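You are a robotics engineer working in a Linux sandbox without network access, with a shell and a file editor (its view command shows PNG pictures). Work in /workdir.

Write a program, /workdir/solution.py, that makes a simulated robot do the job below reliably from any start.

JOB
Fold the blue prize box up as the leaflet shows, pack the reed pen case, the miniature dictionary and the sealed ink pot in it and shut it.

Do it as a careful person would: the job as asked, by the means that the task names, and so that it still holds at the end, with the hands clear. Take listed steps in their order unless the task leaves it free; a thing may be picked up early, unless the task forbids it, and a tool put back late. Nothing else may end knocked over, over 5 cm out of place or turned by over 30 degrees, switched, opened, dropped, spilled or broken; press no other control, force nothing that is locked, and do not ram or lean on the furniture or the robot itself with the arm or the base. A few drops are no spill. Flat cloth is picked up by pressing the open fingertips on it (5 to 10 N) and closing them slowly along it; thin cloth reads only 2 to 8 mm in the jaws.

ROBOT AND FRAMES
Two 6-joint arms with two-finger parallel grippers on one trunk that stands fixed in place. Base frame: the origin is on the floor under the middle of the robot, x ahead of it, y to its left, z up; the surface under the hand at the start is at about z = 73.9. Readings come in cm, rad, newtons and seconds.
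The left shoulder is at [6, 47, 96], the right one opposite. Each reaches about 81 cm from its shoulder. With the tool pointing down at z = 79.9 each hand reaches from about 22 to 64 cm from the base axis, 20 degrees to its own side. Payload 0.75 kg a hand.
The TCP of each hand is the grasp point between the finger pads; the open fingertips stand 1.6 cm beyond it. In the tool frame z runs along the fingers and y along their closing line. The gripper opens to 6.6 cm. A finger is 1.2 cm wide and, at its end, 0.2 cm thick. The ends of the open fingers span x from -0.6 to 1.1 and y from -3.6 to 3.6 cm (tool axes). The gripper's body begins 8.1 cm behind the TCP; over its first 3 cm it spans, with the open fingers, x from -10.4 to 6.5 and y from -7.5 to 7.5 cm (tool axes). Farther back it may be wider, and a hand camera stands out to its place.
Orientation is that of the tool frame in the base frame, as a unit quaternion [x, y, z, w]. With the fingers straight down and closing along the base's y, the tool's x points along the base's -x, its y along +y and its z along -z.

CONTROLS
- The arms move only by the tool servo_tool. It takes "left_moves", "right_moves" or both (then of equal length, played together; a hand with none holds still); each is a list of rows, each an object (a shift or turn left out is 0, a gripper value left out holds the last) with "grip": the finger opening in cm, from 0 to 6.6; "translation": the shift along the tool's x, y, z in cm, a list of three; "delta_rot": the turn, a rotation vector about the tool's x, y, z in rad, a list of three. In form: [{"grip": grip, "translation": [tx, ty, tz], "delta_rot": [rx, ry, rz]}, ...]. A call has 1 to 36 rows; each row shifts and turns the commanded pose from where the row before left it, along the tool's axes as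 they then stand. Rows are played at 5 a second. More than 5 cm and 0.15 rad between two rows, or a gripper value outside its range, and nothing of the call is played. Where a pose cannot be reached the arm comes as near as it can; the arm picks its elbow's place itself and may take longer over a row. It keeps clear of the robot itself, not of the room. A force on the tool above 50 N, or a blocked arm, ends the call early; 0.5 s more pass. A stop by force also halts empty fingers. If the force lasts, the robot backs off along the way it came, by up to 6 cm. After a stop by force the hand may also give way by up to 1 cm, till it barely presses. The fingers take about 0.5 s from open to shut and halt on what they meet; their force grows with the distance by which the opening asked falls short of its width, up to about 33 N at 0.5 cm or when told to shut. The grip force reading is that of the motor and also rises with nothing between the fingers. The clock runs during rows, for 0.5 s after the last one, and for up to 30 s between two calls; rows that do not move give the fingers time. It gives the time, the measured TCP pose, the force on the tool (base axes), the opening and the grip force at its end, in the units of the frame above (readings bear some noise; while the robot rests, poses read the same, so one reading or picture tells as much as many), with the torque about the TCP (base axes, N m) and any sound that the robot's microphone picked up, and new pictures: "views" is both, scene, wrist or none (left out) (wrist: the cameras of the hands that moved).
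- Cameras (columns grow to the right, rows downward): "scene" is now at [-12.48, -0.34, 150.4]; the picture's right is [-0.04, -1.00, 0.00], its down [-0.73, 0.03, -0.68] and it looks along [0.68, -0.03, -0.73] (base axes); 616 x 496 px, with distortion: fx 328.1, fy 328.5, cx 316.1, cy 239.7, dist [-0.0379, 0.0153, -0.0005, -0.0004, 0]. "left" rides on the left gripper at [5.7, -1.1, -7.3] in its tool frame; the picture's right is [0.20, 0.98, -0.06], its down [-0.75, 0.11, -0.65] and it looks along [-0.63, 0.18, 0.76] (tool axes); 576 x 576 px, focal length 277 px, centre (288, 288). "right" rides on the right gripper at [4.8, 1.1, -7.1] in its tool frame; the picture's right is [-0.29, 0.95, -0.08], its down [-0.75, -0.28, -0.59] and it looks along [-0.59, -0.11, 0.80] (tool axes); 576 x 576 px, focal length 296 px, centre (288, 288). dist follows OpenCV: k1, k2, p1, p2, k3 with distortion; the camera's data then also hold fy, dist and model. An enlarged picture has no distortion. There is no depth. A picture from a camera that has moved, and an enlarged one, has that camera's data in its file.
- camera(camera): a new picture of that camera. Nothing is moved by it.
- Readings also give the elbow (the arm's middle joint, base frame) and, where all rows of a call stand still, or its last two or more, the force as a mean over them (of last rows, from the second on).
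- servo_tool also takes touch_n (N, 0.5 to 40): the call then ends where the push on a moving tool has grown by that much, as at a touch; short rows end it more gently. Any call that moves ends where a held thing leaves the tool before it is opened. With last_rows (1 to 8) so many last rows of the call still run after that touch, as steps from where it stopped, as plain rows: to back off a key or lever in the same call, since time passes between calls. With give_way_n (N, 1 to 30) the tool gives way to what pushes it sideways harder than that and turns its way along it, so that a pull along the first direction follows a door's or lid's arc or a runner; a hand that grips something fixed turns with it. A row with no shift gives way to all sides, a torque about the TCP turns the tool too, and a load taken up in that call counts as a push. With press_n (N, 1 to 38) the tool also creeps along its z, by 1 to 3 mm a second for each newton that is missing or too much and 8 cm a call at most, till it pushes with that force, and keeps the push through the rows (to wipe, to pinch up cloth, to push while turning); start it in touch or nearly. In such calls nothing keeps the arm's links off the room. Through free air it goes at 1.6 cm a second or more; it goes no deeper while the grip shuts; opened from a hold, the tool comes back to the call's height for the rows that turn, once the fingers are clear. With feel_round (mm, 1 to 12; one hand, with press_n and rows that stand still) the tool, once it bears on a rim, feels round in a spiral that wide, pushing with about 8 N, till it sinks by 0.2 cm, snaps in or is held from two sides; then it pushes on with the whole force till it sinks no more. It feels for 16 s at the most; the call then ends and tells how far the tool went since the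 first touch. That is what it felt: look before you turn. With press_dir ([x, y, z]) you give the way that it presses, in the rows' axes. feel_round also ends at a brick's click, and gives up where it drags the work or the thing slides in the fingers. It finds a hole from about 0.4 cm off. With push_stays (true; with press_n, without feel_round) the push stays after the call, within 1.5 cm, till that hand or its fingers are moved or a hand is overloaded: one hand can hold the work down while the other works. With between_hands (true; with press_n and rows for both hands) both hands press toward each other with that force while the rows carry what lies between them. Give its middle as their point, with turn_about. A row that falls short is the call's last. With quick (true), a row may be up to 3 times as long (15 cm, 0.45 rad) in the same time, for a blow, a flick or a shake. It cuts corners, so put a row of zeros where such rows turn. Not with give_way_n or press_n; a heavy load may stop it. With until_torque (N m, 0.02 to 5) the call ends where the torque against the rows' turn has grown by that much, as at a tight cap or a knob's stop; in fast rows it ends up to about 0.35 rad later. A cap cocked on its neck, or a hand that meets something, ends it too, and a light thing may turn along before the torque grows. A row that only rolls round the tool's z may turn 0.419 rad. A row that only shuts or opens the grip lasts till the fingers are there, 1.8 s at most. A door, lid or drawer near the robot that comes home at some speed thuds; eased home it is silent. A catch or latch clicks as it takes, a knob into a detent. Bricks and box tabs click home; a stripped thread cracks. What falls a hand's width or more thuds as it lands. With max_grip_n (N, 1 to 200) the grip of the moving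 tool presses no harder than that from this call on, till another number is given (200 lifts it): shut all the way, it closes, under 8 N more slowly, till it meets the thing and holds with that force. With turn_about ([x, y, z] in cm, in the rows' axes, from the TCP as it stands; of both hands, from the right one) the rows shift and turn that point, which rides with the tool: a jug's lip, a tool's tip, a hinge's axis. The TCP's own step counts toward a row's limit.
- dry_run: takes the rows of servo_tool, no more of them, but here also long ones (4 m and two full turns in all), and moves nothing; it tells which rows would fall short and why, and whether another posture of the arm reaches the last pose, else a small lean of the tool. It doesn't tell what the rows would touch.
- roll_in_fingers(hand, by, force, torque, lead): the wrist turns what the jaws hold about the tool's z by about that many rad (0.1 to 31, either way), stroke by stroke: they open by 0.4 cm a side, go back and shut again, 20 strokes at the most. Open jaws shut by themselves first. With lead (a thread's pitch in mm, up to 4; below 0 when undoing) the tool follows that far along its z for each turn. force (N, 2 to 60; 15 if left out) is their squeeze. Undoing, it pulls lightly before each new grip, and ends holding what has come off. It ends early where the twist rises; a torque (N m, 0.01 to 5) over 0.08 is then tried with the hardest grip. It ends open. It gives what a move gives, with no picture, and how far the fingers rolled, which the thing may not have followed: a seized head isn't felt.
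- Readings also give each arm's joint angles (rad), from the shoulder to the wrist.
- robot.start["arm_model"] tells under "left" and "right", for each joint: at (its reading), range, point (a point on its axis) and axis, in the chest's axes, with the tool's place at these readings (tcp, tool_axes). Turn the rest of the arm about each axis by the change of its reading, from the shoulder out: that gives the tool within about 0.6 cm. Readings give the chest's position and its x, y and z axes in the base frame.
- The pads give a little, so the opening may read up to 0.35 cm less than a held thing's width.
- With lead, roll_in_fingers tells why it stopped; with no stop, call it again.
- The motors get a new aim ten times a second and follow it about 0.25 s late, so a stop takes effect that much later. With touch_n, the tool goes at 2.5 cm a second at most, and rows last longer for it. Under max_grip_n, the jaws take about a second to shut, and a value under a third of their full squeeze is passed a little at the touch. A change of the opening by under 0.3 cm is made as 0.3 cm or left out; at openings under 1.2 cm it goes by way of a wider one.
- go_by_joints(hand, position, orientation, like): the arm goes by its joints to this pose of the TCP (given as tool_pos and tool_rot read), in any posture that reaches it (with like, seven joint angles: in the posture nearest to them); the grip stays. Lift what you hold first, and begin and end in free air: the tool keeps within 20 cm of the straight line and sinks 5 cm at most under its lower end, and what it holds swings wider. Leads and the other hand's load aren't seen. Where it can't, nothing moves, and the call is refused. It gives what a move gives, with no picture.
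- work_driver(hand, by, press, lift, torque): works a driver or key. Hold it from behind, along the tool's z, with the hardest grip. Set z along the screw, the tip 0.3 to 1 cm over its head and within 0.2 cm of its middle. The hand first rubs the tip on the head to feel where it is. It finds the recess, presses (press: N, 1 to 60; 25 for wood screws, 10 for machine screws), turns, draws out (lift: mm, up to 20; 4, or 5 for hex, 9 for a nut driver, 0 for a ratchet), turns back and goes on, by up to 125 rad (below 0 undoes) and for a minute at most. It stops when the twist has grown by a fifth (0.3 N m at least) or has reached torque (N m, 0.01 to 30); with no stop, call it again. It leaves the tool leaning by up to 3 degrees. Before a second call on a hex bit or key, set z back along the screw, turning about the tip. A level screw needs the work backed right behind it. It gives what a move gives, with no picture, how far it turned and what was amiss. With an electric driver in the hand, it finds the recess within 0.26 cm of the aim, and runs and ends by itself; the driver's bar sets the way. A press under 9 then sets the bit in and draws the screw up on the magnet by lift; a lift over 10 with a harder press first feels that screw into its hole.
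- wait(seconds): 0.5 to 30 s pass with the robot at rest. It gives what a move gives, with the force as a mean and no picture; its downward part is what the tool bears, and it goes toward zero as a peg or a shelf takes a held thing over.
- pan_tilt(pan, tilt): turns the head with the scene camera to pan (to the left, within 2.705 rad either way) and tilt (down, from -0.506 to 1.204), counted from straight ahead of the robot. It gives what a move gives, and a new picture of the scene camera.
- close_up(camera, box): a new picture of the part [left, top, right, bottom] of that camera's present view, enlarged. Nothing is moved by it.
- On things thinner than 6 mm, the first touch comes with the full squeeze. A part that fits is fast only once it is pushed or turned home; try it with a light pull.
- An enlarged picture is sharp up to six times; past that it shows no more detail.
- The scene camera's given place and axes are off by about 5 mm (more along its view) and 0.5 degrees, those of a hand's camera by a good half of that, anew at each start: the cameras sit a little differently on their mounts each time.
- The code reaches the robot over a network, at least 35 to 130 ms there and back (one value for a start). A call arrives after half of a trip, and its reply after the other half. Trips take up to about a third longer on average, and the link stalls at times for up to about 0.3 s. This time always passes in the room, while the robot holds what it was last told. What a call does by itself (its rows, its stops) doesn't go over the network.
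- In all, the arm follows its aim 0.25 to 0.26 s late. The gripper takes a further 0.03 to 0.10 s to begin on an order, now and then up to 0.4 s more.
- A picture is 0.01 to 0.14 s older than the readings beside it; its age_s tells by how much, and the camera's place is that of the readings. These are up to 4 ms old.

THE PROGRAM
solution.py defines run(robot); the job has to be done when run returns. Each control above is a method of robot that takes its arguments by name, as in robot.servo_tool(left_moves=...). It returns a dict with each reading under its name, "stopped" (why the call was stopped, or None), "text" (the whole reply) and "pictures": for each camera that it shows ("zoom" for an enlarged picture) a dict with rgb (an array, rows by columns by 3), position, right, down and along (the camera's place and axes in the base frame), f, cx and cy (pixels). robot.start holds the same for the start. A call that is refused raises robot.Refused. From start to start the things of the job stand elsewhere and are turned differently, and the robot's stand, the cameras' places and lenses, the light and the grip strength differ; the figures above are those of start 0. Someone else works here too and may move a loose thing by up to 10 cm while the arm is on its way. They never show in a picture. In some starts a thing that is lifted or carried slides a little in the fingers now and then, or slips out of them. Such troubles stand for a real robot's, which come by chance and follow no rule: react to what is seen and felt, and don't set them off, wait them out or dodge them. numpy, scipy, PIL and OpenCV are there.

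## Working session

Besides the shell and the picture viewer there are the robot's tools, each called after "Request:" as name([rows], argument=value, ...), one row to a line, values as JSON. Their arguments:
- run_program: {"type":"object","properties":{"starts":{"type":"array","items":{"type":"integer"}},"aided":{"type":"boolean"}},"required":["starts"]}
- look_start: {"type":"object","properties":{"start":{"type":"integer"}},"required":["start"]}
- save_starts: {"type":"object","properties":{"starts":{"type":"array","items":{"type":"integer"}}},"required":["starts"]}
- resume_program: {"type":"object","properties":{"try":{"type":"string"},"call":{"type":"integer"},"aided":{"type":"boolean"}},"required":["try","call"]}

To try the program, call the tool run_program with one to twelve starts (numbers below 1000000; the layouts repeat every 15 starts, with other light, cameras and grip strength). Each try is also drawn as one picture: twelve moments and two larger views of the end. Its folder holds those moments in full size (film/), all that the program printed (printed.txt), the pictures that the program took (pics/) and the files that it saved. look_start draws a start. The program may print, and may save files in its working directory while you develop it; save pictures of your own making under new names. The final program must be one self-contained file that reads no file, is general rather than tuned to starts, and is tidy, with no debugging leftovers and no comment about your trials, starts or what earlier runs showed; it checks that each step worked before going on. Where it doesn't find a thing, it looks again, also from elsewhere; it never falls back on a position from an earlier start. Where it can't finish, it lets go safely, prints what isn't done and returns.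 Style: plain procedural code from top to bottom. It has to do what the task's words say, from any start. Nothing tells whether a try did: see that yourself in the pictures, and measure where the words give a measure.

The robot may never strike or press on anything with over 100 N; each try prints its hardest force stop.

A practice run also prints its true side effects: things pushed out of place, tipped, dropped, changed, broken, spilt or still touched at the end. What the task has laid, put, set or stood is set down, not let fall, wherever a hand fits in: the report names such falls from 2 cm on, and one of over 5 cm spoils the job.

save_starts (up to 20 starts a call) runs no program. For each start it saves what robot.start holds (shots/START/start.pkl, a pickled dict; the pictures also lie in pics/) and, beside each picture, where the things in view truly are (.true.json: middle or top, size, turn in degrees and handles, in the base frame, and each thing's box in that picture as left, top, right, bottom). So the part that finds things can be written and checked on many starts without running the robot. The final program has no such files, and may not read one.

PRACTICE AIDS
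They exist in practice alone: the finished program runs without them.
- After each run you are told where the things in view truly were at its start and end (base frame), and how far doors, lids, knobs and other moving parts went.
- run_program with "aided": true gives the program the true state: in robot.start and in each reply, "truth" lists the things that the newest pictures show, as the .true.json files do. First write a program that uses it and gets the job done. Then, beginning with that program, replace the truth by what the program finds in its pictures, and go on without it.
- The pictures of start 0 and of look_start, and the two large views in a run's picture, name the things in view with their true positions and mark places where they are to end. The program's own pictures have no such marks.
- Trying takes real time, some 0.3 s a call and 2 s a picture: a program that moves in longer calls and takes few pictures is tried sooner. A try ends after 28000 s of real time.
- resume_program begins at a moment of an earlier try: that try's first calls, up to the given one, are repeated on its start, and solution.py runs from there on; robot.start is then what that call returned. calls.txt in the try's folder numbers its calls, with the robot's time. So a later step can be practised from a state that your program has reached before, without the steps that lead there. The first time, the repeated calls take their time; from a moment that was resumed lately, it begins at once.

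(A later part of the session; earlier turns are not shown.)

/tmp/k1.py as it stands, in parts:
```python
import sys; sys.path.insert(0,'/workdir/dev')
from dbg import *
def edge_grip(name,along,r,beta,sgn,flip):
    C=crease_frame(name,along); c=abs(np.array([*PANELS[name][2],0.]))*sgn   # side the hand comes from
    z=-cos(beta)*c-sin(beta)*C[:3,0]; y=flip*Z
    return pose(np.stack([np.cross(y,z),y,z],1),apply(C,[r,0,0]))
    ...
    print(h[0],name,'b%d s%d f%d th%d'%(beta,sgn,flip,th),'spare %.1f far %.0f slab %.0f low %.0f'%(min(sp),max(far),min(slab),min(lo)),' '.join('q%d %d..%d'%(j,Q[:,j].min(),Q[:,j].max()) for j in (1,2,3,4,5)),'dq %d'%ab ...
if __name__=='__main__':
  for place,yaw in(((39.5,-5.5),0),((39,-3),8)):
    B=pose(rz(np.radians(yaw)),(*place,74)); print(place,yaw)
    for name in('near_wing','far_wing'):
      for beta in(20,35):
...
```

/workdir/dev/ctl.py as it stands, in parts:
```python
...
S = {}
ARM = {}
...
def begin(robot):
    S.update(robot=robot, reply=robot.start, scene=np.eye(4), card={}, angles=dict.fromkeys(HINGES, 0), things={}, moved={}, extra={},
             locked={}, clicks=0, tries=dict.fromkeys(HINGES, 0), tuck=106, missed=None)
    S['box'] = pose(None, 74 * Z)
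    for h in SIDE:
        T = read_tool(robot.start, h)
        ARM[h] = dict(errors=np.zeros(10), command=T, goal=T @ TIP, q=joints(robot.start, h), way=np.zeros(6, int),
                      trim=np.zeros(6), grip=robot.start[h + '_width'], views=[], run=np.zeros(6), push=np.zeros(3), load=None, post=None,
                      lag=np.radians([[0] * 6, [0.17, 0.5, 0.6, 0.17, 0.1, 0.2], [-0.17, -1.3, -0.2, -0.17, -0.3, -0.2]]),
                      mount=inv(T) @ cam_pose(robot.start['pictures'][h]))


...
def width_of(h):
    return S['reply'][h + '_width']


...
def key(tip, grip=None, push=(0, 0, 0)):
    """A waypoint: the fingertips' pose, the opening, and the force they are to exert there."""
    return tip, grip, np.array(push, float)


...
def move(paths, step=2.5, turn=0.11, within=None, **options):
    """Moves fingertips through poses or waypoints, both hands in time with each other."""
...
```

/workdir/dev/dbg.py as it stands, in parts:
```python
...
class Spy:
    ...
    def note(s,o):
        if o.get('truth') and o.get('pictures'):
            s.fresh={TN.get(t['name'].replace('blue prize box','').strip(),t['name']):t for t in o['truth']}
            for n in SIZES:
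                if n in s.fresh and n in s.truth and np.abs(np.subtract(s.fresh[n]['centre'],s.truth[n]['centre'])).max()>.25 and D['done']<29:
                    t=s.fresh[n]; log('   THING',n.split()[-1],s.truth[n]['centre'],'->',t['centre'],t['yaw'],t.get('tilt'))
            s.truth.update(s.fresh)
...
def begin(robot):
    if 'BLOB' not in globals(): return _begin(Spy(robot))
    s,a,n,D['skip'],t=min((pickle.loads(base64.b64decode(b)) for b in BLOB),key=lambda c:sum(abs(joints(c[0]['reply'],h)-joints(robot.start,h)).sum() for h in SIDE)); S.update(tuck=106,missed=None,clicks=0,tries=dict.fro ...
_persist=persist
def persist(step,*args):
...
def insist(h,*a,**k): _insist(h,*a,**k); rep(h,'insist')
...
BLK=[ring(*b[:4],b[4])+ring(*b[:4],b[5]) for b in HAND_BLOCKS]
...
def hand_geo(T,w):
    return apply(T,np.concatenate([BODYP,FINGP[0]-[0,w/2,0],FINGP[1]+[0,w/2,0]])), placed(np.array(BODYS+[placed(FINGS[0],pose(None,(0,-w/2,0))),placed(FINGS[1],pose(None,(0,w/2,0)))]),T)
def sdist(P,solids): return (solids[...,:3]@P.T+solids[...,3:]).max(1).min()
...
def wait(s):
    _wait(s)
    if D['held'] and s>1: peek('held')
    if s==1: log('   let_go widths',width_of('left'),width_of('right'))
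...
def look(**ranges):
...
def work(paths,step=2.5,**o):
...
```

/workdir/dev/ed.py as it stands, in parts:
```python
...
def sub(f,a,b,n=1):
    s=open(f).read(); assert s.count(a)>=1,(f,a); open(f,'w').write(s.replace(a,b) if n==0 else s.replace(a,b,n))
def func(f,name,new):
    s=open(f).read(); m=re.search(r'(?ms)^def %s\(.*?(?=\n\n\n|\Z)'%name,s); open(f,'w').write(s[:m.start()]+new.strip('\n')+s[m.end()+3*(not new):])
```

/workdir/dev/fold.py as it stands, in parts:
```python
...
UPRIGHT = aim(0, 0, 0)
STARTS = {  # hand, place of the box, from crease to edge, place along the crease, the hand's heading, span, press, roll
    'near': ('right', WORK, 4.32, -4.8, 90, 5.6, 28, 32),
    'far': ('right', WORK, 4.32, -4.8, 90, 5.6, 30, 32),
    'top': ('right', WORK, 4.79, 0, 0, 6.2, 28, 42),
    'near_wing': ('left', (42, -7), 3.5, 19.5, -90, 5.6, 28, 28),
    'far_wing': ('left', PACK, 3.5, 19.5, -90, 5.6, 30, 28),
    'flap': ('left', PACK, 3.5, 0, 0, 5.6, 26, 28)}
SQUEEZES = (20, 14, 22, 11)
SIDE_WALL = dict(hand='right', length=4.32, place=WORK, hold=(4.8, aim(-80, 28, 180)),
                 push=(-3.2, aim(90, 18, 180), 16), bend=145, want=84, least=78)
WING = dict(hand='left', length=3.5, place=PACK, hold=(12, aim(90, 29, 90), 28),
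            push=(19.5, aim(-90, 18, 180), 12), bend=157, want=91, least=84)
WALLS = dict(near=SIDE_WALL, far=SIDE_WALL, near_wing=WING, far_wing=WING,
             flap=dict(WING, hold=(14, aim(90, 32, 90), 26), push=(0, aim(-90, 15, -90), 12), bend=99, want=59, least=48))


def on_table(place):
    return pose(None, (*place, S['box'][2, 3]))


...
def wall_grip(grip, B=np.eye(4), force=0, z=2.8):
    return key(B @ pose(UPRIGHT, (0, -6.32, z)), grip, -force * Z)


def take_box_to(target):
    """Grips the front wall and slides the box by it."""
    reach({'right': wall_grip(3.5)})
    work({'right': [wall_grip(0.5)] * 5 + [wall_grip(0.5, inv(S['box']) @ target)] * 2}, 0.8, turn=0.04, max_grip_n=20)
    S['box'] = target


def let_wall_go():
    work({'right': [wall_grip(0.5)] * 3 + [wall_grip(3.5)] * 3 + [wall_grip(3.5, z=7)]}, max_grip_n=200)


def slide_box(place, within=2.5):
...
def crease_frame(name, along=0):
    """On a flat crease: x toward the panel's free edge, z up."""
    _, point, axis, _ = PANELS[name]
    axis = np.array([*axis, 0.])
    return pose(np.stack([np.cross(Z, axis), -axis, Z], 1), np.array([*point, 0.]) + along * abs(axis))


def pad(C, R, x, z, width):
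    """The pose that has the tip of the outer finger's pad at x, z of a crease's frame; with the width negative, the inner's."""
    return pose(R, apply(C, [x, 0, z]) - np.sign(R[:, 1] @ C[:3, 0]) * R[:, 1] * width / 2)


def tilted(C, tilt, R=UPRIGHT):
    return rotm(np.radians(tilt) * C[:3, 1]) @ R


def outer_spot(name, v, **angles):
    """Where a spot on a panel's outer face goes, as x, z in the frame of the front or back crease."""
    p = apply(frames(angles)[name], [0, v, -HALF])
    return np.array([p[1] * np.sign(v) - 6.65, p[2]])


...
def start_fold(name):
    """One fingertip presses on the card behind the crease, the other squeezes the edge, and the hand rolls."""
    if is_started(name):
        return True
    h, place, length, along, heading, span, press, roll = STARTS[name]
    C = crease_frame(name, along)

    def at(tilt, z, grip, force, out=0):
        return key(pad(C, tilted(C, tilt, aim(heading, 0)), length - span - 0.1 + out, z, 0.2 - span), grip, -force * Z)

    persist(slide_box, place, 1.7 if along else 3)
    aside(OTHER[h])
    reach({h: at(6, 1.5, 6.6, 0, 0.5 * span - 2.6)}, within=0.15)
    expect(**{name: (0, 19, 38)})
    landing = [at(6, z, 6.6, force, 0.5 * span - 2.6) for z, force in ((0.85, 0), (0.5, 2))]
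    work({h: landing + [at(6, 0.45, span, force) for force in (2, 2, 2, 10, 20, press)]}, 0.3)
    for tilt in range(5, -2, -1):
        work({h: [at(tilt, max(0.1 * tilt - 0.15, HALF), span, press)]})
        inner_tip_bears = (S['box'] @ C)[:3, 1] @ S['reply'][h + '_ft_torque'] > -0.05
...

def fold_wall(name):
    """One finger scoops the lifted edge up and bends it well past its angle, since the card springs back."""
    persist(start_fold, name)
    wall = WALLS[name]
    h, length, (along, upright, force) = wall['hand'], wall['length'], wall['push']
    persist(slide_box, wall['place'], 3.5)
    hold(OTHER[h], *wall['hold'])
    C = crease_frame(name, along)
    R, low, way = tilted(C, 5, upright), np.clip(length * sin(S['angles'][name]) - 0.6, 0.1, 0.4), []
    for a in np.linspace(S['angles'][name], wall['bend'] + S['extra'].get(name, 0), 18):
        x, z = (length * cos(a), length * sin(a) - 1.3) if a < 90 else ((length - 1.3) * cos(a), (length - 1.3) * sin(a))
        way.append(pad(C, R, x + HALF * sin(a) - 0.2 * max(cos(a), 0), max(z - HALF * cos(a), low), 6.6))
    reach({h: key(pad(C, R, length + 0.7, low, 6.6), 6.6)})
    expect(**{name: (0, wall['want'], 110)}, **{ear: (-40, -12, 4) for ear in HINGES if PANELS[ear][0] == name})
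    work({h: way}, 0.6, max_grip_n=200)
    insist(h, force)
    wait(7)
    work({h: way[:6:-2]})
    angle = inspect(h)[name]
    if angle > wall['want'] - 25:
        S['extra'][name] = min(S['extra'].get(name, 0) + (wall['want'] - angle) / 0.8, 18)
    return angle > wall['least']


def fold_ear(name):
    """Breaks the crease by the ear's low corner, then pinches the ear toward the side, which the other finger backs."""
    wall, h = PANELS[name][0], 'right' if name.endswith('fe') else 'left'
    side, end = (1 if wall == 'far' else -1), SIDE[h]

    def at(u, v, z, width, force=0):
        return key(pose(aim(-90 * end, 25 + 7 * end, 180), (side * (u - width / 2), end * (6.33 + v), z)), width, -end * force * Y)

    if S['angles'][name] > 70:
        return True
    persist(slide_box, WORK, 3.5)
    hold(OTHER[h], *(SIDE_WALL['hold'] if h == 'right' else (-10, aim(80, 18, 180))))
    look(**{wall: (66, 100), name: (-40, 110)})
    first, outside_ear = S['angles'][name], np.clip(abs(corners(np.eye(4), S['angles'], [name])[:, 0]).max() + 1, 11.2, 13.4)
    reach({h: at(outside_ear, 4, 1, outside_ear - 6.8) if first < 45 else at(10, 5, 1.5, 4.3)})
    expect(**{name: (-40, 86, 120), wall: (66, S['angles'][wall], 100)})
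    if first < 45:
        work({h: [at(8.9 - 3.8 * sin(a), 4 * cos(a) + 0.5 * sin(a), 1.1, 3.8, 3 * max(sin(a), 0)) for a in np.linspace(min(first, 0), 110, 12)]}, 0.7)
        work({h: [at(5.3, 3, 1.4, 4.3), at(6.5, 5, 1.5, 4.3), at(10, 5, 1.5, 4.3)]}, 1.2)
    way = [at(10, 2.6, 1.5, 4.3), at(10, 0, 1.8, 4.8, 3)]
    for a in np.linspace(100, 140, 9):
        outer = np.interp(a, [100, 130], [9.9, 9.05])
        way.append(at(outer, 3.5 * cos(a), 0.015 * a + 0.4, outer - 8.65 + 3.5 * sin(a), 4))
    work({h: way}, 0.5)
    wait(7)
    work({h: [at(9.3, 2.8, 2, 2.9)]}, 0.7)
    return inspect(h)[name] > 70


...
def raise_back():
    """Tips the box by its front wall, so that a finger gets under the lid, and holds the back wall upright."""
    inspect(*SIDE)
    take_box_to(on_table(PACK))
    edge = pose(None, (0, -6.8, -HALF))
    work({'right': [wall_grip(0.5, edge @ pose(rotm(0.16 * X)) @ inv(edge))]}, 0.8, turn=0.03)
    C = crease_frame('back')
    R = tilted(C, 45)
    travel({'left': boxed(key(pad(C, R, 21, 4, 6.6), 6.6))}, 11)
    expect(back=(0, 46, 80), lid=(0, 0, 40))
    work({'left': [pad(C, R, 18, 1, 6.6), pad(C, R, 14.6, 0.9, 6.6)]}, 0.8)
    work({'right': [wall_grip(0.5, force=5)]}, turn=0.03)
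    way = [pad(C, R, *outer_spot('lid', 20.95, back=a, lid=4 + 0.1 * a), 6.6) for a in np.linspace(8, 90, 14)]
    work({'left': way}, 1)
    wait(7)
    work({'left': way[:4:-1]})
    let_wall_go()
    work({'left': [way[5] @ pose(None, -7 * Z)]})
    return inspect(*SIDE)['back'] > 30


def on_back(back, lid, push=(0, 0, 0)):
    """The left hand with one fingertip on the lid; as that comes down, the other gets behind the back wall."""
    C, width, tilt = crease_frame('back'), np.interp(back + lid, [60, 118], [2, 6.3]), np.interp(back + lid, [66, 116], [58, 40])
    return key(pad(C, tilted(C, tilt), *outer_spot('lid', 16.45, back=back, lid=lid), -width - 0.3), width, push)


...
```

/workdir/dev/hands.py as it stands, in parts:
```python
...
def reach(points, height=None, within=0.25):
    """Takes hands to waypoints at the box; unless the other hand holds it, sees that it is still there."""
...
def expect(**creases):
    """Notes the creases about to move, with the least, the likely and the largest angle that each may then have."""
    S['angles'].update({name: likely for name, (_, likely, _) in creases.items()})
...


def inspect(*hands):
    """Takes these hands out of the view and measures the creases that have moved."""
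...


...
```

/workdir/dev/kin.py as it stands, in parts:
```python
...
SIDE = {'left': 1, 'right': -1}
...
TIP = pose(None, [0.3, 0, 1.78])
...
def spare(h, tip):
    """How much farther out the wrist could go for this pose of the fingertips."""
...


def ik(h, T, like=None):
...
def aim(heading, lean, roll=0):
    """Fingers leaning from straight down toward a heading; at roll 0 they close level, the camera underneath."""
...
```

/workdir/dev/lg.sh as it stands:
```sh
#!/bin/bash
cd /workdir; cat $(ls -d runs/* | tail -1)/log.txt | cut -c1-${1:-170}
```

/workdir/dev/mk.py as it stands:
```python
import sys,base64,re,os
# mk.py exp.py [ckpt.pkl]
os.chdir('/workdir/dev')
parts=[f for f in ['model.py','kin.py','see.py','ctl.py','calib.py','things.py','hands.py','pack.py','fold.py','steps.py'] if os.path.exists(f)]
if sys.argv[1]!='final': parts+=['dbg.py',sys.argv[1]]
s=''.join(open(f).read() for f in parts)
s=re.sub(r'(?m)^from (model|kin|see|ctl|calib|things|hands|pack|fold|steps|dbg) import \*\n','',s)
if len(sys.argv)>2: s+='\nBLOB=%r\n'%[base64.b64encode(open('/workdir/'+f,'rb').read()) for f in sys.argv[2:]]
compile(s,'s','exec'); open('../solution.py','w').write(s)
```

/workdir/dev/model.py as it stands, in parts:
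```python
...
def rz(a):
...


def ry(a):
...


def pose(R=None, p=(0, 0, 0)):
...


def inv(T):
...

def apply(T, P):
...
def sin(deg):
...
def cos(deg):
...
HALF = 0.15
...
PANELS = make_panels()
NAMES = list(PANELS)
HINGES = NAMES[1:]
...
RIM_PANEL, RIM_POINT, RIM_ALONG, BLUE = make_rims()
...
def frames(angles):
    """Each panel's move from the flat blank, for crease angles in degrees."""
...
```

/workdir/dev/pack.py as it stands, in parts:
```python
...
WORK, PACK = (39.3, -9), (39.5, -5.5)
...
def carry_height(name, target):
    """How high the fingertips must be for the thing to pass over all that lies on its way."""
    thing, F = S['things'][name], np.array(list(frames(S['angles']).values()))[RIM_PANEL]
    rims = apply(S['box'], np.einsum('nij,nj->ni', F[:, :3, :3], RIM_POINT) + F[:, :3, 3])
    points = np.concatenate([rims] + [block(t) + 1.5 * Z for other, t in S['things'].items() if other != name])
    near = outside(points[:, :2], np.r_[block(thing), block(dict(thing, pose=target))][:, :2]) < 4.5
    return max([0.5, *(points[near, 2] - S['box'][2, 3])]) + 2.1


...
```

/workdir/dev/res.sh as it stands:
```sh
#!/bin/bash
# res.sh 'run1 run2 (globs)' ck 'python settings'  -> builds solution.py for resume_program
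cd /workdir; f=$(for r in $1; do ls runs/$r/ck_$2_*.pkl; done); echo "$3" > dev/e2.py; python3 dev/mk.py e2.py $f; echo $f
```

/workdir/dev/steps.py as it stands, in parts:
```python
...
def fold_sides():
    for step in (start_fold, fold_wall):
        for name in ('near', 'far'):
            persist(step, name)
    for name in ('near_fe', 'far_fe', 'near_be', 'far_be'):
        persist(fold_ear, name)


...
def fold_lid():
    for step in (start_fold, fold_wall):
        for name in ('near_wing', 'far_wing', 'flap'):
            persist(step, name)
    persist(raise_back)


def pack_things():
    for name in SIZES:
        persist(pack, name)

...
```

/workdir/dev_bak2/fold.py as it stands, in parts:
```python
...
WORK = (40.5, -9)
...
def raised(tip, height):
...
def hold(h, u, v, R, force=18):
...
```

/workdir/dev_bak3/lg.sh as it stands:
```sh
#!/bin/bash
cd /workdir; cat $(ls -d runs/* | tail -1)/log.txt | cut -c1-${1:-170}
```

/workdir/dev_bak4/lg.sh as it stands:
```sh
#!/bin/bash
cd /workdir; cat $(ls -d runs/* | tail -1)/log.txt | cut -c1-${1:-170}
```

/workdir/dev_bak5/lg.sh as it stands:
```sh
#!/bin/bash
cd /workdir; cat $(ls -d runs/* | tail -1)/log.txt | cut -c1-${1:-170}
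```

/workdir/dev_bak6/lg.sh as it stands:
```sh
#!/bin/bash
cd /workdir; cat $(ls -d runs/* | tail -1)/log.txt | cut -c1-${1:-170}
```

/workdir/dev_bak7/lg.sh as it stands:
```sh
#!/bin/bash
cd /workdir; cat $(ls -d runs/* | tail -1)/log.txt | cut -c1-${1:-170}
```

```bash
cd /workdir/dev && cat > /tmp/k2.py <<'E'
import sys; sys.path[:0]=['/workdir/dev','/tmp']
from k1 import *
def ev(name,along,r,beta,sgn,flip,B,th,a0,a1,h='left'):
    G=edge_grip(name,along,r,beta,sgn,flip); Q=[];sp=[];far=[];slab=[];lo=[]
    for a in np.linspace(a0,a1,13):
        tip=B@frames({'back':th,name:a})[name]@G
        if a<0: tip[:3,3]=apply(B@frames({'back':th})['lid']@crease_frame(name,along),[0,0,1.5])
        Q.append(np.degrees(ik(h,tip@inv(TIP)))); sp.append(spare(h,tip)); P=apply(tip@inv(TIP),np.concatenate(BLK))
        far.append(P[:,0].max()); slab.append(np.maximum(P[:,0]-17.8,P[:,2]-83.5).min()); lo.append(P[:,2].min()-74)
    Q=np.array(Q)
    return dict(spare=min(sp),far=max(far),slab=min(slab),low=min(lo),q4=Q[:,4].min(),q4m=Q[:,4].max(),q5=abs(Q[:,5]).max(),q3=abs(Q[:,3]).max(),dq=abs(np.diff(Q,axis=0)).max())
def worst(*a,ths=(42,54),rng=(-30,125)):
    r=[ev(*a,th,*rng) for th in ths]
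    return {k:(min if k in('spare','slab','low','q4') else max)(x[k] for x in r) for k in r[0]}
if __name__=='__main__':
 for name in('near_wing','far_wing'):
  for y in(-12,-5.5,-1):
   for yaw in(-16,-8,0,8,16):
    B=pose(rz(np.radians(yaw)),(39.5,y,74))
    for beta in(10,20,30):
      for flip in(1,-1):
        w=worst(name,20.3,2.4,beta,1,flip,B)
        if w['spare']>0 and w['far']<65 and w['slab']>0.5 and w['q4']>11 and w['dq']<50 and w['q5']<172: print(name,y,yaw,'b',beta,'f',flip,{k:round(v) for k,v in w.items()})
E
python3 /tmp/k2.py
```

```text
near_wing -12 -16 b 10 f -1 {'spare': 9, 'far': 51, 'slab': 8, 'low': 10, 'q4': 32, 'q4m': 62, 'q5': 138, 'q3': 83, 'dq': 20}
near_wing -12 -16 b 20 f -1 {'spare': 6, 'far': 49, 'slab': 7, 'low': 8, 'q4': 18, 'q4m': 75, 'q5': 146, 'q3': 106, 'dq': 33}
near_wing -12 -8 b 10 f -1 {'spare': 12, 'far': 47, 'slab': 5, 'low': 10, 'q4': 23, 'q4m': 54, 'q5': 146, 'q3': 98, 'dq': 23}
near_wing -12 0 b 10 f -1 {'spare': 13, 'far': 44, 'slab': 3, 'low': 10, 'q4': 16, 'q4m': 47, 'q5': 156, 'q3': 119, 'dq': 30}
near_wing -5.5 -16 b 10 f -1 {'spare': 14, 'far': 51, 'slab': 8, 'low': 10, 'q4': 33, 'q4m': 60, 'q5': 130, 'q3': 81, 'dq': 20}
near_wing -5.5 -16 b 20 f -1 {'spare': 10, 'far': 49, 'slab': 7, 'low': 8, 'q4': 19, 'q4m': 71, 'q5': 138, 'q3': 102, 'dq': 34}
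near_wing -5.5 -8 b 10 f -1 {'spare': 16, 'far': 47, 'slab': 5, 'low': 10, 'q4': 24, 'q4m': 52, 'q5': 137, 'q3': 96, 'dq': 22}
near_wing -5.5 0 b 10 f -1 {'spare': 18, 'far': 44, 'slab': 3, 'low': 10, 'q4': 15, 'q4m': 45, 'q5': 146, 'q3': 118, 'dq': 25}
near_wing -1 -16 b 10 f -1 {'spare': 16, 'far': 51, 'slab': 8, 'low': 10, 'q4': 36, 'q4m': 60, 'q5': 124, 'q3': 79, 'dq': 20}
near_wing -1 -16 b 20 f -1 {'spare': 13, 'far': 49, 'slab': 7, 'low': 8, 'q4': 22, 'q4m': 69, 'q5': 133, 'q3': 98, 'dq': 33}
near_wing -1 -8 b 10 f -1 {'spare': 19, 'far': 47, 'slab': 5, 'low': 10, 'q4': 26, 'q4m': 52, 'q5': 131, 'q3': 93, 'dq': 22}
near_wing -1 -8 b 20 f -1 {'spare': 16, 'far': 46, 'slab': 4, 'low': 8, 'q4': 12, 'q4m': 63, 'q5': 140, 'q3': 118, 'dq': 47}
near_wing -1 0 b 10 f -1 {'spare': 21, 'far': 44, 'slab': 3, 'low': 10, 'q4': 17, 'q4m': 45, 'q5': 139, 'q3': 113, 'dq': 26}
far_wing -12 8 b 10 f -1 {'spare': 5, 'far': 63, 'slab': 15, 'low': 8, 'q4': 27, 'q4m': 62, 'q5': 112, 'q3': 72, 'dq': 16}
far_wing -12 16 b 10 f -1 {'spare': 8, 'far': 60, 'slab': 12, 'low': 8, 'q4': 18, 'q4m': 52, 'q5': 101, 'q3': 83, 'dq': 15}
far_wing -12 16 b 20 f -1 {'spare': 4, 'far': 63, 'slab': 12, 'low': 5, 'q4': 22, 'q4m': 69, 'q5': 60, 'q3': 83, 'dq': 8}
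far_wing -12 16 b 30 f -1 {'spare': 0, 'far': 65, 'slab': 12, 'low': 3, 'q4': 33, 'q4m': 90, 'q5': 42, 'q3': 83, 'dq': 11}
far_wing -5.5 8 b 10 f -1 {'spare': 8, 'far': 63, 'slab': 15, 'low': 8, 'q4': 29, 'q4m': 59, 'q5': 127, 'q3': 72, 'dq': 17}
far_wing -5.5 16 b 10 f -1 {'spare': 12, 'far': 60, 'slab': 12, 'low': 8, 'q4': 20, 'q4m': 50, 'q5': 123, 'q3': 83, 'dq': 19}
far_wing -5.5 16 b 20 f -1 {'spare': 8, 'far': 63, 'slab': 12, 'low': 5, 'q4': 18, 'q4m': 65, 'q5': 77, 'q3': 81, 'dq': 8}
far_wing -5.5 16 b 30 f -1 {'spare': 4, 'far': 65, 'slab': 12, 'low': 3, 'q4': 27, 'q4m': 81, 'q5': 46, 'q3': 80, 'dq': 12}
far_wing -1 8 b 10 f -1 {'spare': 10, 'far': 63, 'slab': 15, 'low': 8, 'q4': 31, 'q4m': 59, 'q5': 135, 'q3': 71, 'dq': 18}
far_wing -1 16 b 10 f -1 {'spare': 14, 'far': 60, 'slab': 12, 'low': 8, 'q4': 22, 'q4m': 50, 'q5': 134, 'q3': 81, 'dq': 19}
far_wing -1 16 b 20 f -1 {'spare': 10, 'far': 63, 'slab': 12, 'low': 5, 'q4': 17, 'q4m': 64, 'q5': 92, 'q3': 78, 'dq': 12}
far_wing -1 16 b 30 f -1 {'spare': 7, 'far': 65, 'slab': 12, 'low': 3, 'q4': 23, 'q4m': 79, 'q5': 54, 'q3': 76, 'dq': 11}
```

```bash
cd /workdir/dev && cat > /tmp/k3.py <<'E'
import sys; sys.path[:0]=['/workdir/dev','/tmp']
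from k2 import *
def clear(name,along,r,beta,sgn,flip,a,others):
    G=edge_grip(name,along,r,beta,sgn,flip); ang={name:a,**others}; F=frames(ang)
    P,Sol=hand_geo(F[name]@G@inv(TIP),.3); FF=np.array(list(F.values()))[RIM_PANEL]
    rims=np.einsum('nij,nj->ni',FF[:,:3,:3],RIM_POINT)+FF[:,:3,3]
    return min(sdist(rims[RIM_PANEL==NAMES.index(n)],Sol) for n in others)
fmt=lambda w:' '.join('%s %d'%(k,round(v)) for k,v in w.items())
for y in(-5.5,-1):
  for yaw in(-20,-10,0,12,24):
    B=pose(rz(np.radians(yaw)),(39.5,y,74))
    for beta in(50,58,66,74,82):
      for flip in(1,-1):
        w=worst('flap',0,1.3,beta,-1,flip,B,rng=(0,103)); c=clear('flap',0,1.3,beta,-1,flip,106,dict(near_wing=90,far_wing=90,lid=0))
        if w['spare']>0 and w['slab']>0 and w['q4']>11 and w['dq']<50 and w['q5']<172 and w['q4m']<128: print(y,yaw,'b',beta,'f',flip,'clear %.1f'%c,fmt(w))
for name,yaws in(('near_wing',(-14,-8,0)),('far_wing',(0,8,14))):
  for yaw in yaws:
    B=pose(rz(np.radians(yaw)),(39.5,-5.5,74))
    for beta in(12,20): print(name,yaw,beta,'pinch',fmt(worst(name,19.8,2.4,beta,1,-1,B,rng=(-48,-1))))
    print(name,yaw,12,'roll',fmt(worst(name,20,2.7,12,1,-1,B,rng=(0,128))))
E
python3 /tmp/k3.py
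```

```text
-5.5 -20 b 58 f -1 clear 0.8 spare 4 far 57 slab 9 low 9 q4 17 q4m 92 q5 61 q3 96 dq 32
-5.5 -20 b 66 f -1 clear 0.8 spare 1 far 59 slab 9 low 10 q4 30 q4m 101 q5 46 q3 78 dq 20
-5.5 0 b 50 f 1 clear 0.6 spare 3 far 40 slab 2 low 9 q4 16 q4m 106 q5 132 q3 172 dq 40
-5.5 12 b 50 f 1 clear 0.6 spare 0 far 39 slab 0 low 9 q4 31 q4m 121 q5 134 q3 132 dq 26
-1 -20 b 58 f -1 clear 0.8 spare 8 far 57 slab 9 low 9 q4 18 q4m 87 q5 64 q3 93 dq 34
-1 -20 b 66 f -1 clear 0.8 spare 5 far 59 slab 9 low 10 q4 30 q4m 95 q5 50 q3 77 dq 20
-1 -20 b 74 f -1 clear 0.9 spare 3 far 60 slab 11 low 10 q4 42 q4m 103 q5 43 q3 66 dq 15
-1 -20 b 82 f -1 clear 1.0 spare 0 far 62 slab 13 low 11 q4 54 q4m 113 q5 38 q3 59 dq 12
-1 -10 b 66 f -1 clear 0.8 spare 4 far 54 slab 9 low 10 q4 21 q4m 105 q5 58 q3 94 dq 31
-1 -10 b 74 f -1 clear 0.9 spare 1 far 55 slab 11 low 10 q4 33 q4m 113 q5 51 q3 77 dq 20
-1 0 b 74 f -1 clear 0.9 spare 0 far 50 slab 12 low 10 q4 22 q4m 123 q5 61 q3 95 dq 30
-1 12 b 50 f 1 clear 0.6 spare 4 far 39 slab 0 low 9 q4 29 q4m 113 q5 123 q3 142 dq 27
-1 12 b 58 f 1 clear 0.8 spare 2 far 40 slab 1 low 9 q4 17 q4m 119 q5 127 q3 160 dq 43
near_wing -14 12 pinch spare 23 far 49 slab 9 low 8 q4 30 q4m 50 q5 101 q3 90 dq 6
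near_wing -14 20 pinch spare 25 far 48 slab 8 low 7 q4 19 q4m 53 q5 115 q3 108 dq 9
near_wing -14 12 roll spare 13 far 48 slab 7 low 9 q4 28 q4m 61 q5 136 q3 91 dq 19
near_wing -8 12 pinch spare 24 far 47 slab 7 low 8 q4 23 q4m 45 q5 106 q3 102 dq 7
near_wing -8 20 pinch spare 26 far 45 slab 6 low 7 q4 12 q4m 50 q5 121 q3 124 dq 13
near_wing -8 12 roll spare 15 far 46 slab 5 low 9 q4 21 q4m 55 q5 142 q3 105 dq 22
near_wing 0 12 pinch spare 25 far 43 slab 4 low 8 q4 14 q4m 39 q5 115 q3 123 dq 9
near_wing 0 20 pinch spare 27 far 41 slab 3 low 7 q4 2 q4m 47 q5 131 q3 152 dq 57
near_wing 0 12 roll spare 17 far 42 slab 2 low 9 q4 11 q4m 48 q5 151 q3 131 dq 31
far_wing 0 12 pinch spare 6 far 65 slab 24 low 4 q4 59 q4m 68 q5 46 q3 69 dq 3
far_wing 0 20 pinch spare 3 far 67 slab 25 low 3 q4 67 q4m 81 q5 42 q3 72 dq 3
far_wing 0 12 roll spare 3 far 68 slab 16 low 9 q4 35 q4m 74 q5 129 q3 54 dq 15
far_wing 8 12 pinch spare 10 far 62 slab 20 low 4 q4 50 q4m 58 q5 45 q3 79 dq 3
far_wing 8 20 pinch spare 7 far 64 slab 21 low 3 q4 57 q4m 69 q5 39 q3 81 dq 2
far_wing 8 12 roll spare 7 far 64 slab 14 low 9 q4 26 q4m 63 q5 125 q3 60 dq 15
far_wing 14 12 pinch spare 13 far 59 slab 17 low 4 q4 42 q4m 51 q5 45 q3 88 dq 3
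far_wing 14 20 pinch spare 10 far 61 slab 18 low 3 q4 50 q4m 61 q5 36 q3 89 dq 2
far_wing 14 12 roll spare 10 far 62 slab 13 low 9 q4 19 q4m 55 q5 121 q3 66 dq 16
```

```bash
cd /workdir && cat dev/ed.py dev/do.sh && dev/do.sh <<'E'
sub('fold.py','''STARTS = {  # hand, place of the box, from crease to edge, place along the crease, the hand's heading, span, press, roll
    'near': ('right', WORK, 4.32, -4.8, 90, 5.6, 28, 32),
    'far': ('right', WORK, 4.32, -4.8, 90, 5.6, 30, 32),
    'top': ('right', WORK, 4.79, 0, 0, 6.2, 28, 42),
    'near_wing': ('left', (42, -7), 3.5, 19.5, -90, 5.6, 28, 28),
    'far_wing': ('left', PACK, 3.5, 19.5, -90, 5.6, 30, 28),
    'flap': ('left', PACK, 3.5, 0, 0, 5.6, 26, 28)}
SQUEEZES = (20, 14, 22, 11)
SIDE_WALL = dict(hand='right', length=4.32, place=WORK, hold=(4.8, aim(-80, 28, 180)),
                 push=(-3.2, aim(90, 18, 180), 16), bend=145, want=84, least=78)
WING = dict(hand='left', length=3.5, place=PACK, hold=(12, aim(90, 29, 90), 28),
            push=(19.5, aim(-90, 18, 180), 12), bend=157, want=91, least=84)
WALLS = dict(near=SIDE_WALL, far=SIDE_WALL, near_wing=WING, far_wing=WING,
             flap=dict(WING, hold=(14, aim(90, 32, 90), 26), push=(0, aim(-90, 15, -90), 12), bend=99, want=59, least=48))
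''','''STARTS = {  # from crease to edge, place along the crease, the hand's heading, span, press, roll
    'near': (4.32, -4.8, 90, 5.6, 28, 32),
    'far': (4.32, -4.8, 90, 5.6, 30, 32),
    'top': (4.79, 0, 0, 6.2, 28, 42)}
SQUEEZES = (20, 14, 22, 11)
FLOOR_HOLD = (4.8, aim(-80, 28, 180))
RIMS = {  # turn of the box, place along the crease, distance from it, the fingers' angle to it, bend
    'far_wing': (14, 19.6, 2.6, 12, 128),
    'near_wing': (-14, 19.6, 2.6, 18, 128),
    'flap': (-14, 0, 1.3, 110, 101)}
''')
sub('fold.py',"    h, place, length, along, heading, span, press, roll = STARTS[name]\n","    h, (length, along, heading, span, press, roll) = 'right', STARTS[name]\n")
sub('fold.py',"persist(slide_box, place, 1.7 if along else 3)","persist(slide_box, WORK, 1.7 if along else 3)")
func('fold.py','fold_wall','''def note_rest(name, want):
    """Adds to a crease's next bend what its angle lacks."""
    if S['angles'][name] > want - 25:
        S['extra'][name] = min(S['extra'][name] + (want - S['angles'][name]) / 0.8, 18)
    return S['angles'][name]


def fold_wall(name):
    """One finger scoops the lifted edge up and bends it well past its angle, since the card springs back."""
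    persist(start_fold, name)
    persist(slide_box, WORK, 3.5)
    hold('left', *FLOOR_HOLD)
    C, length = crease_frame(name, -3.2), STARTS[name][0]
    R, low, way = tilted(C, 5, aim(90, 18, 180)), np.clip(length * sin(S['angles'][name]) - 0.6, 0.1, 0.4), []
    for a in np.linspace(S['angles'][name], 145 + S['extra'][name], 18):
        x, z = (length * cos(a), length * sin(a) - 1.3) if a < 90 else ((length - 1.3) * cos(a), (length - 1.3) * sin(a))
        way.append(pad(C, R, x + HALF * sin(a) - 0.2 * max(cos(a), 0), max(z - HALF * cos(a), low), 6.6))
    reach({'right': key(pad(C, R, length + 0.7, low, 6.6), 6.6)})
    expect(**{name: (0, 84, 110)}, **{ear: (-40, -12, 4) for ear in HINGES if PANELS[ear][0] == name})
    work({'right': way}, 0.6, max_grip_n=200)
    insist('right', 16)
    wait(7)
    work({'right': way[:6:-2]})
    inspect('right')
    return note_rest(name, 84) > 78
''')
sub('fold.py',"SIDE_WALL['hold']","FLOOR_HOLD")
sub('ctl.py',"moved={}, extra={},\n             locked={}, clicks=0,","moved={}, locked={},\n             clicks=0, extra=dict.fromkeys(HINGES, 0),")
sub('dbg.py',"S.update(s); ARM.update(a);","S.update(s); S['extra']={**dict.fromkeys(HINGES,0),**s['extra']}; ARM.update(a);")
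sub('fold.py',"pad(C, R, 21, 4, 6.6)","pad(C, R, 24.5, 4, 6.6)")
sub('fold.py',"[pad(C, R, 18, 1, 6.6), pad(C, R, 14.6, 0.9, 6.6)]","[pad(C, R, 21.5, 1, 6.6), pad(C, R, 18.1, 0.9, 6.6)]")
sub('fold.py',"""    way = [pad(C, R, *outer_spot('lid', 20.95, back=a, lid=4 + 0.1 * a), 6.6) for a in np.linspace(8, 90, 14)]
""","""    way = [pad(C, R, *outer_spot('lid', np.interp(a, [35, 75], [24.45, 20.95]), back=a, lid=4 + 0.1 * a), 6.6)
           for a in np.linspace(7, 90, 14)]
""")
sub('fold.py','''def on_back(''','''def steady_box(name):
    """The right hand turns the box so that the left one reaches a rim of the lid, and holds it down."""
    inspect(*SIDE)
    take_box_to(on_table((PACK[0], -2)) @ pose(rz(np.radians(RIMS[name][0]))))
    work({'right': [wall_grip(0, force=force) for force in (0, 0, 5, 10, 15)]}, max_grip_n=200)
    look()


def rim_grip(name):
    """The pose on the flat blank with a wing or the flap between the left hand's pads."""
    _, along, out, slant, _ = RIMS[name]
    C = crease_frame(name, along)
    z = -cos(slant) * abs(C[:3, 1]) - sin(slant) * C[:3, 0]
    return pose(np.stack([np.cross(z, Z), -Z, z], 1), apply(C, out * X))


def expect_rim(name, angle):
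    expect(back=(25, S['angles']['back'], 75), lid=(-10, S['angles']['lid'], 30), **{name: (-10, angle, 115)})


def bend_rim(name):
    """Grips a wing or the flap by its faces and turns it about its crease."""
    def at(angle, grip, off=0):
        return key(frames({**S['angles'], name: angle})[name] @ rim_grip(name) @ pose(None, -off * Z), grip)

    if S['angles'][name] > 0.48 * RIMS[name][4]:
        return True
    steady_box(name)
    first, last = S['angles'][name], RIMS[name][4] + S['extra'][name]
    reach({'left': at(first, 3.5, 4)})
    expect_rim(name, 0.6 * last)
    work({'left': [at(first, 3.5)]}, 1, within=0.15, max_grip_n=200)
    work({'left': [at(first, 0)] * 5})
    gripped = width_of('left')
    work({'left': [at(a, 0) for a in np.linspace(first, last, 28)]})
    wait(7)
    work({'left': [at(a, 0) for a in np.linspace(last, 0.62 * last, 12)] + [at(0.62 * last, 1.6, off) for off in (0, 0, 0, 2, 4)]}, 1)
    let_wall_go()
    inspect(*SIDE)
    return S['angles'][name] > 0.48 * RIMS[name][4]


def fold_wing(name):
    """One finger gets behind the lid, the other on the bent wing's edge, and they pinch it well past its angle."""
    def at(lift, roll, width, x=-3.4, z=-HALF):
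        middle = apply(C, [x, 0, z] + ry(np.radians(roll)) @ [0.55, 0, width / 2])
        return key(frames(dict(S['angles'], back=S['angles']['back'] + lift))['lid'] @ pose(tilted(C, roll, R), middle), width)

    def on_edge(angle, slack=0):
        x, z = 3.4 + 3.5 * cos(angle - 2.5), HALF + 3.5 * sin(angle - 2.5)
        roll = max(0, np.degrees(np.arctan2(x, z) - np.arcsin(0.9 / np.hypot(x, z))))
        return at(8, roll, min(x * sin(roll) + z * cos(roll) + slack, 6.6))

    persist(bend_rim, name)
    steady_box(name)
    C, R, first = crease_frame(name, RIMS[name][1]), rim_grip(name)[:3, :3], S['angles'][name]
    reach({'left': at(0, 0, 6.6, 2.6, -1.5)})
    expect_rim(name, 92)
    work({'left': [at(0, 0, 6.6, z=-1.5), at(8, 0, 6.6), on_edge(first, 1.5)]}, 0.8, within=0.15)
    work({'left': [on_edge(a) for a in np.linspace(first - 6, 155 + S['extra'][name] / 2, 30)]}, max_grip_n=18)
    wait(7)
    work({'left': [on_edge(a, 0.4) for a in range(150, 119, -5)] + [at(0, 0, 6.6, x, -1.5) for x in (-3.4, 2.6)]}, 0.8, max_grip_n=200)
    let_wall_go()
    inspect(*SIDE)
    return note_rest(name, 92) > 85


def on_back(''')
sub('steps.py',"""    for step in (start_fold, fold_wall):
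        for name in ('near_wing', 'far_wing', 'flap'):
            persist(step, name)
    persist(raise_back)
""","""    persist(raise_back)
    for name in ('far_wing', 'near_wing'):
        persist(bend_rim, name)
        persist(fold_wing, name)
    persist(bend_rim, 'flap')
""")
sub('dbg.py',"D['done']<29","D['done']<28")
E
grep -n "29\|<26" dev/dbg.py dev/sm.py dev/fake.py | cut -c1-160
python3 dev/mk.py e0.py && python3 dev/fake.py 6 && sed -n '/== 19/,/== 25/p' /tmp/fake/log.txt
```

```text
import re,os
os.chdir('/workdir/dev')
def sub(f,a,b,n=1):
    s=open(f).read(); assert s.count(a)>=1,(f,a); open(f,'w').write(s.replace(a,b) if n==0 else s.replace(a,b,n))
def func(f,name,new):
    s=open(f).read(); m=re.search(r'(?ms)^def %s\(.*?(?=\n\n\n|\Z)'%name,s); open(f,'w').write(s[:m.start()]+new.strip('\n')+s[m.end()+3*(not new):])
#!/bin/bash
cd /workdir/dev && (echo "from ed import *"; cat) | python3 -
dev/dbg.py:160:    p=S['robot'].start['pictures'].get(h) or dict(f=290,cx=288,cy=288)
dev/fake.py:33:    if 8<g['D']['done']<26:
The box is folded, packed and shut.
time 767.2000000000003 calls 233
== 19 raise_back  #105 t335 real 1
   [106 339s] click
   [107 340s] click
   [108 343s] click
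   [109 345s] click
   [110 349s] click
   [111 352s] click
   [112 353s] click
   [113 361s] click
   [114 368s] click
   [115 371s] click
   [116 373s] click
   [117 374s] click
   [118 379s] click
== 20 bend_rim far_wing #118 t379 real 1
   [119 383s] click
   [120 385s] click
   [121 388s] click
   [122 390s] click
   [123 394s] click
   [124 395s] click
   [125 397s] click
   [126 403s] click
   [127 410s] click
   [128 414s] click
   [129 417s] click
   [130 423s] click
== 21 fold_wing far_wing #130 t423 real 2
   [131 427s] click
   [132 429s] click
   [133 431s] click
   [134 433s] click
   [135 438s] click
   [136 442s] click
   [137 449s] click
   [138 456s] click
   [139 460s] click
   [140 462s] click
   [141 467s] click
== 22 bend_rim near_wing #141 t467 real 2
   [142 471s] click
   [143 473s] click
   [144 477s] click
   [145 479s] click
   [146 484s] click
   [147 485s] click
   [148 487s] click
   [149 493s] click
   [150 500s] click
   [151 504s] click
   [152 506s] click
   [153 511s] click
== 23 fold_wing near_wing #153 t511 real 2
   [154 515s] click
   [155 517s] click
   [156 519s] click
   [157 520s] click
   [158 525s] click
   [159 529s] click
   [160 536s] click
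   [161 543s] click
   [162 547s] click
   [163 549s] click
   [164 554s] click
== 24 bend_rim flap #164 t554 real 2
   [165 558s] click
   [166 560s] click
   [167 562s] click
   [168 563s] click
   [169 568s] click
   [170 569s] click
   [171 571s] click
   CHECK 172 {'hands': -0.4}
   [172 577s] click
   [173 584s] click
   [174 589s] click
   [175 591s] click
   [176 596s] click
== 25 pack case #176 t596 real 2
```

```bash
cd /workdir && dev/do.sh <<'E'
func('fold.py','take_box_to','''def take_box_to(target, u=0):
    """Grips the front wall and slides the box by it."""
    along = pose(None, u * X)
    reach({'right': wall_grip(3.5, along)})
    work({'right': [wall_grip(0.5, along)] * 5 + [wall_grip(0.5, inv(S['box']) @ target @ along)] * 2}, 0.8, turn=0.04, max_grip_n=20)
    S['box'] = target
''')
func('fold.py','let_wall_go','''def let_wall_go():
    here = ARM['right']['goal']
    move({'right': [key(here, 0.5)] * 3 + [key(here, 3.5)] * 3 + [raised(here, 7)]}, max_grip_n=200)
''')
func('fold.py','wall_grip','''def wall_grip(grip, B=np.eye(4), force=0):
    return key(B @ pose(UPRIGHT, (0, -6.32, 2.8)), grip, -force * Z)
''')
sub('fold.py',"""RIMS[name][0]))))
    work({'right': [wall_grip(0, force=force) for force in (0, 0, 5, 10, 15)]}, max_grip_n=200)""","""RIMS[name][0]))), 5 * (name == 'flap'))
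    move({'right': [key(ARM['right']['goal'], 0, -force * Z) for force in (0, 0, 5, 10, 15)]}, max_grip_n=200)""")
sub('fake.py',"<26:","<25:")
E
python3 dev/mk.py e0.py && python3 dev/fake.py 6 map && grep -v click /tmp/fake/log.txt | grep -B1 CHECK
ls runs/098_start*/ck_18_*; dev/res.sh "098_start74 098_start77" 18 "D.update(rec=True,held=True,maxfail=2,steps=6)"
```

```text
The box is folded, packed and shut.
time 767.2000000000003 calls 233
   -50  -45  -40  -35  -30  -25  -20  -15  -10  -5   0    5    10   15   20   25   30   35   40   
56 ..................................44..4........................................................
55 ..................................42..3........................................................
54 ..................................41111........................................................
53 ..................................40000.................4......................................
52 ............................33.3..40000............4342344.....................................
51 ...........................432013330001.........4431012234.......443234........................
50 ...........................321011000012.......311111012334..44333333233........................
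49 ...........................421111000012.....22211111011234....333333223........................
48 ...........................321113000002.....2223...1011234....333333223........................
47 ...........................321113..0002...........31011234....333332223........................
46 .....................43334.3310112000013....22222210011334..4433222222.........................
45 ........................3233311110000012...422100000011334....332222224........................
44 .......................332332111100000123323.3210011011234..44332222223........................
43 ..............444....4344..42111202202222222...44331011234......2222223.....433334.............
42 ..............444322223444.321111144403222234.442310012334......2222223..422222334.............
41 ..............44433321112222211111111232222322100000111234......222223211111223334.............
40 ..............444333...00000310001111222222000000011122244..4333222220000012333334.............
39 ..............444333...00000300001122222222000001111222344..4433222230000012333334.............
38 ..............44432221111100200011111333222311100001112244.....3222223321111222334.............
37 ..............44433334...0012000114.433.2223..4.2100111234.....32222233.....433334.............
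36 ..............444..........32111434.4334........4330011234....3.2222223........444.............
35 ...........................321112222222.......322221011234..44332222223........................
34 ...........................331111111101......2100001011334.44.332222224........................
33 ...........................331011111001.....22221100011334..33332222224........................
32 ...........................421011300001........44410011234....333332223........................
31 ...........................321114.00002............1012334....333333223........................
30 ...........................321112200022.....22212211011234....333333224........................
29 ...........................331111111222......3211111011234...4333333233........................
28 ...........................422012220001........32221012234..44333333233........................
27 ...........................43242..00000............2312344.......443234........................
26 ............................3..4..01000.............4.334......................................
25 ..................................41000.................4......................................
24 ..................................422.2........................................................
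23 ..................................43..4........................................................
== 11 fold_wall near #35 t92 real 0
   CHECK 40 {'hands': -0.2}
runs/098_start73/ck_18_283.pkl
runs/098_start74/ck_18_348.pkl
runs/098_start75/ck_18_306.pkl
runs/098_start76/ck_18_252.pkl
runs/098_start77/ck_18_290.pkl
runs/098_start78/ck_18_305.pkl
runs/098_start79/ck_18_334.pkl
runs/098_start80/ck_18_253.pkl
runs/098_start81/ck_18_295.pkl
runs/098_start82/ck_18_337.pkl
runs/098_start74/ck_18_348.pkl runs/098_start77/ck_18_290.pkl
```

Request:
resume_program(try="098_start77", call=290, aided=true)

```text
start 77: the program ran to its end; ended at 642 s after 39 calls; force stops 0; side effects: none; picture: runs/106_start77/film.png
truly, at the start (base frame, cm): blue prize box middle [44.9, -3.7, 73.3], turned -10.0 degrees; reed pen case middle [47.9, 38.5, 74.3], turned 14.0 degrees; blue prize box inside top [44.9, -3.5, 73.5], turned -10.0 degrees; miniature dictionary middle [58.4, -27.9, 74.6], turned -91.0 degrees; sealed ink pot middle [38.2, -31.2, 74.9], turned -74.0 degrees; blue prize box inner wall middle [42.5, -17.2, 73.3], turned to 0.0 degrees (shut 90.0, open 0.0); blue prize box wall top middle [42.9, -14.8, 73.3], turned to -0.0 degrees (shut 90.0, open 0.0); blue prize box left lid wing middle [38.2, 15.2, 73.3], turned to 0.0 degrees (shut 90.0, open 0.0); blue prize box front wall middle [43.3, -12.4, 73.3], turned to -0.0 degrees (shut 90.0, open 0.0); blue prize box left back ear middle [35.7, 6.8, 73.3], turned to 0.0 degrees (shut 90.0, open 0.0); blue prize box left front ear middle [32.7, -10.7, 73.3], turned to -0.0 degrees (shut 90.0, open 0.0); blue prize box lid middle [47.8, 13.2, 73.3], turned to -0.0 degrees (shut 90.0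, open 0.0); blue prize box left side middle [34.2, -1.8, 73.3], turned to 0.0 degrees (shut 90.0, open 0.0); blue prize box back wall middle [46.4, 5.0, 73.3], turned to -0.0 degrees (shut 90.0, open 0.0); blue prize box right front ear middle [53.9, -14.4, 73.3], turned to -0.0 degrees (shut 90.0, open 0.0); blue prize box lid flap middle [49.2, 20.9, 73.3], turned to 0.0 degrees (shut 90.0, open 0.0)
truly, at the end (base frame, cm): blue prize box middle [39.7, -5.3, 73.3], turned -1.0 degrees; reed pen case middle [47.9, 38.5, 74.3], turned 14.0 degrees; blue prize box inside top [39.7, -5.2, 73.5], turned -1.0 degrees; miniature dictionary middle [52.0, -36.1, 74.6], turned -90.0 degrees; sealed ink pot middle [42.6, -37.1, 74.9], turned -89.0 degrees; blue prize box lid flap middle [39.9, 12.5, 86.7], turned to 1.4 degrees (shut 90.0, open 0.0); blue prize box lid middle [39.9, 8.6, 80.0], turned to 42.2 degrees (shut 90.0, open 0.0); blue prize box left lid wing middle [30.1, 8.8, 80.2], turned to 0.0 degrees (shut 90.0, open 0.0); blue prize box wall top middle [39.6, -11.7, 77.7], turned to 86.4 degrees (shut 90.0, open 0.0); blue prize box front wall middle [39.6, -12.0, 75.5], turned to 89.3 degrees (shut 90.0, open 0.0); blue prize box left front ear middle [33.7, -11.6, 75.5], turned to 89.5 degrees (shut 90.0, open 0.0); blue prize box inner wall middle [39.6, -11.3, 75.6], turned to 92.6 degrees (shut 90.0, open 0.0); blue prize box right front ear middle [45.6, -11.7, 75.5], turned to 89.5 degrees (shut 90.0, open 0.0); blue prize box right lid wing middle [49.7, 8.6, 80.2], turned to 0.0 degrees (shut 90.0, open 0.0); blue prize box back wall middle [39.8, 3.4, 74.0], turned to 17.4 degrees (shut 90.0, open 0.0); blue prize box left side middle [31.0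, -5.2, 75.5], turned to 89.3 degrees (shut 90.0, open 0.0)
truly, parts that move: blue prize box inner wall turns from 90 (shut) to 0 (open) degrees: 0 at the start, 0 to 113.5 on the way, 92.6 at the end; blue prize box wall top turns from 90 (shut) to 0 (open) degrees: -0 at the start, -0 to 97.8 on the way, 86.4 at the end; blue prize box left lid wing turns from 90 (shut) to 0 (open) degrees: 0 at the start, 0 to 0 on the way, 0 at the end; blue prize box front wall turns from 90 (shut) to 0 (open) degrees: -0 at the start, -0.1 to 90.8 on the way, 89.3 at the end; blue prize box left back ear turns from 90 (shut) to 0 (open) degrees: 0 at the start, -36.7 to 147.3 on the way, 86.8 at the end; blue prize box left front ear turns from 90 (shut) to 0 (open) degrees: -0 at the start, -36.7 to 146.1 on the way, 89.5 at the end; blue prize box lid turns from 90 (shut) to 0 (open) degrees: -0 at the start, -0.1 to 79.3 on the way, 42.2 at the end; blue prize box left side turns from 90 (shut) to 0 (open) degrees: 0 at the start, 0 to 148.6 on the way, 89.3 at the end
failed raise_back  309
failed raise_back  328
```

```bash
cd /workdir && dev/lg.sh
```

```text
== 19 raise_back  #290 t549 real 439
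   look #291 d0.1 s0.89 (39.7 -6.8 0.0) far=89 far_be=86 far_fe=90 front=89 inner=90 near=89 near_be=87 near_fe=90 top=89  
   look #293 d0.0 s0.93 (39.7 -6.8 0.1)   
   look #295 d0.0 s0.94 (39.7 -6.8 0.1)   
   held #304 inner=92 lid=74 [39.6, -5.5] -1.0 
   look #309 d0.3 s0.83 (39.7 -5.3 -0.2) back=18 lid=39  
   FAILED raise_back 
== 19 raise_back  #309 t594 real 486
   look #310 d0.0 s0.88 (39.7 -5.3 -0.3)   
   look #312 d0.0 s0.87 (39.7 -5.3 -0.3)   
   look #314 d0.0 s0.92 (39.7 -5.3 -0.3)   
   held #323 lid=79 [39.5, -5.6] -1.0 
   look #328 d0.4 s0.83 (39.8 -5.3 -0.5) lid=42 top=86  
   FAILED raise_back 
   failed #329  [39.7, -5.3] -1.0 
```

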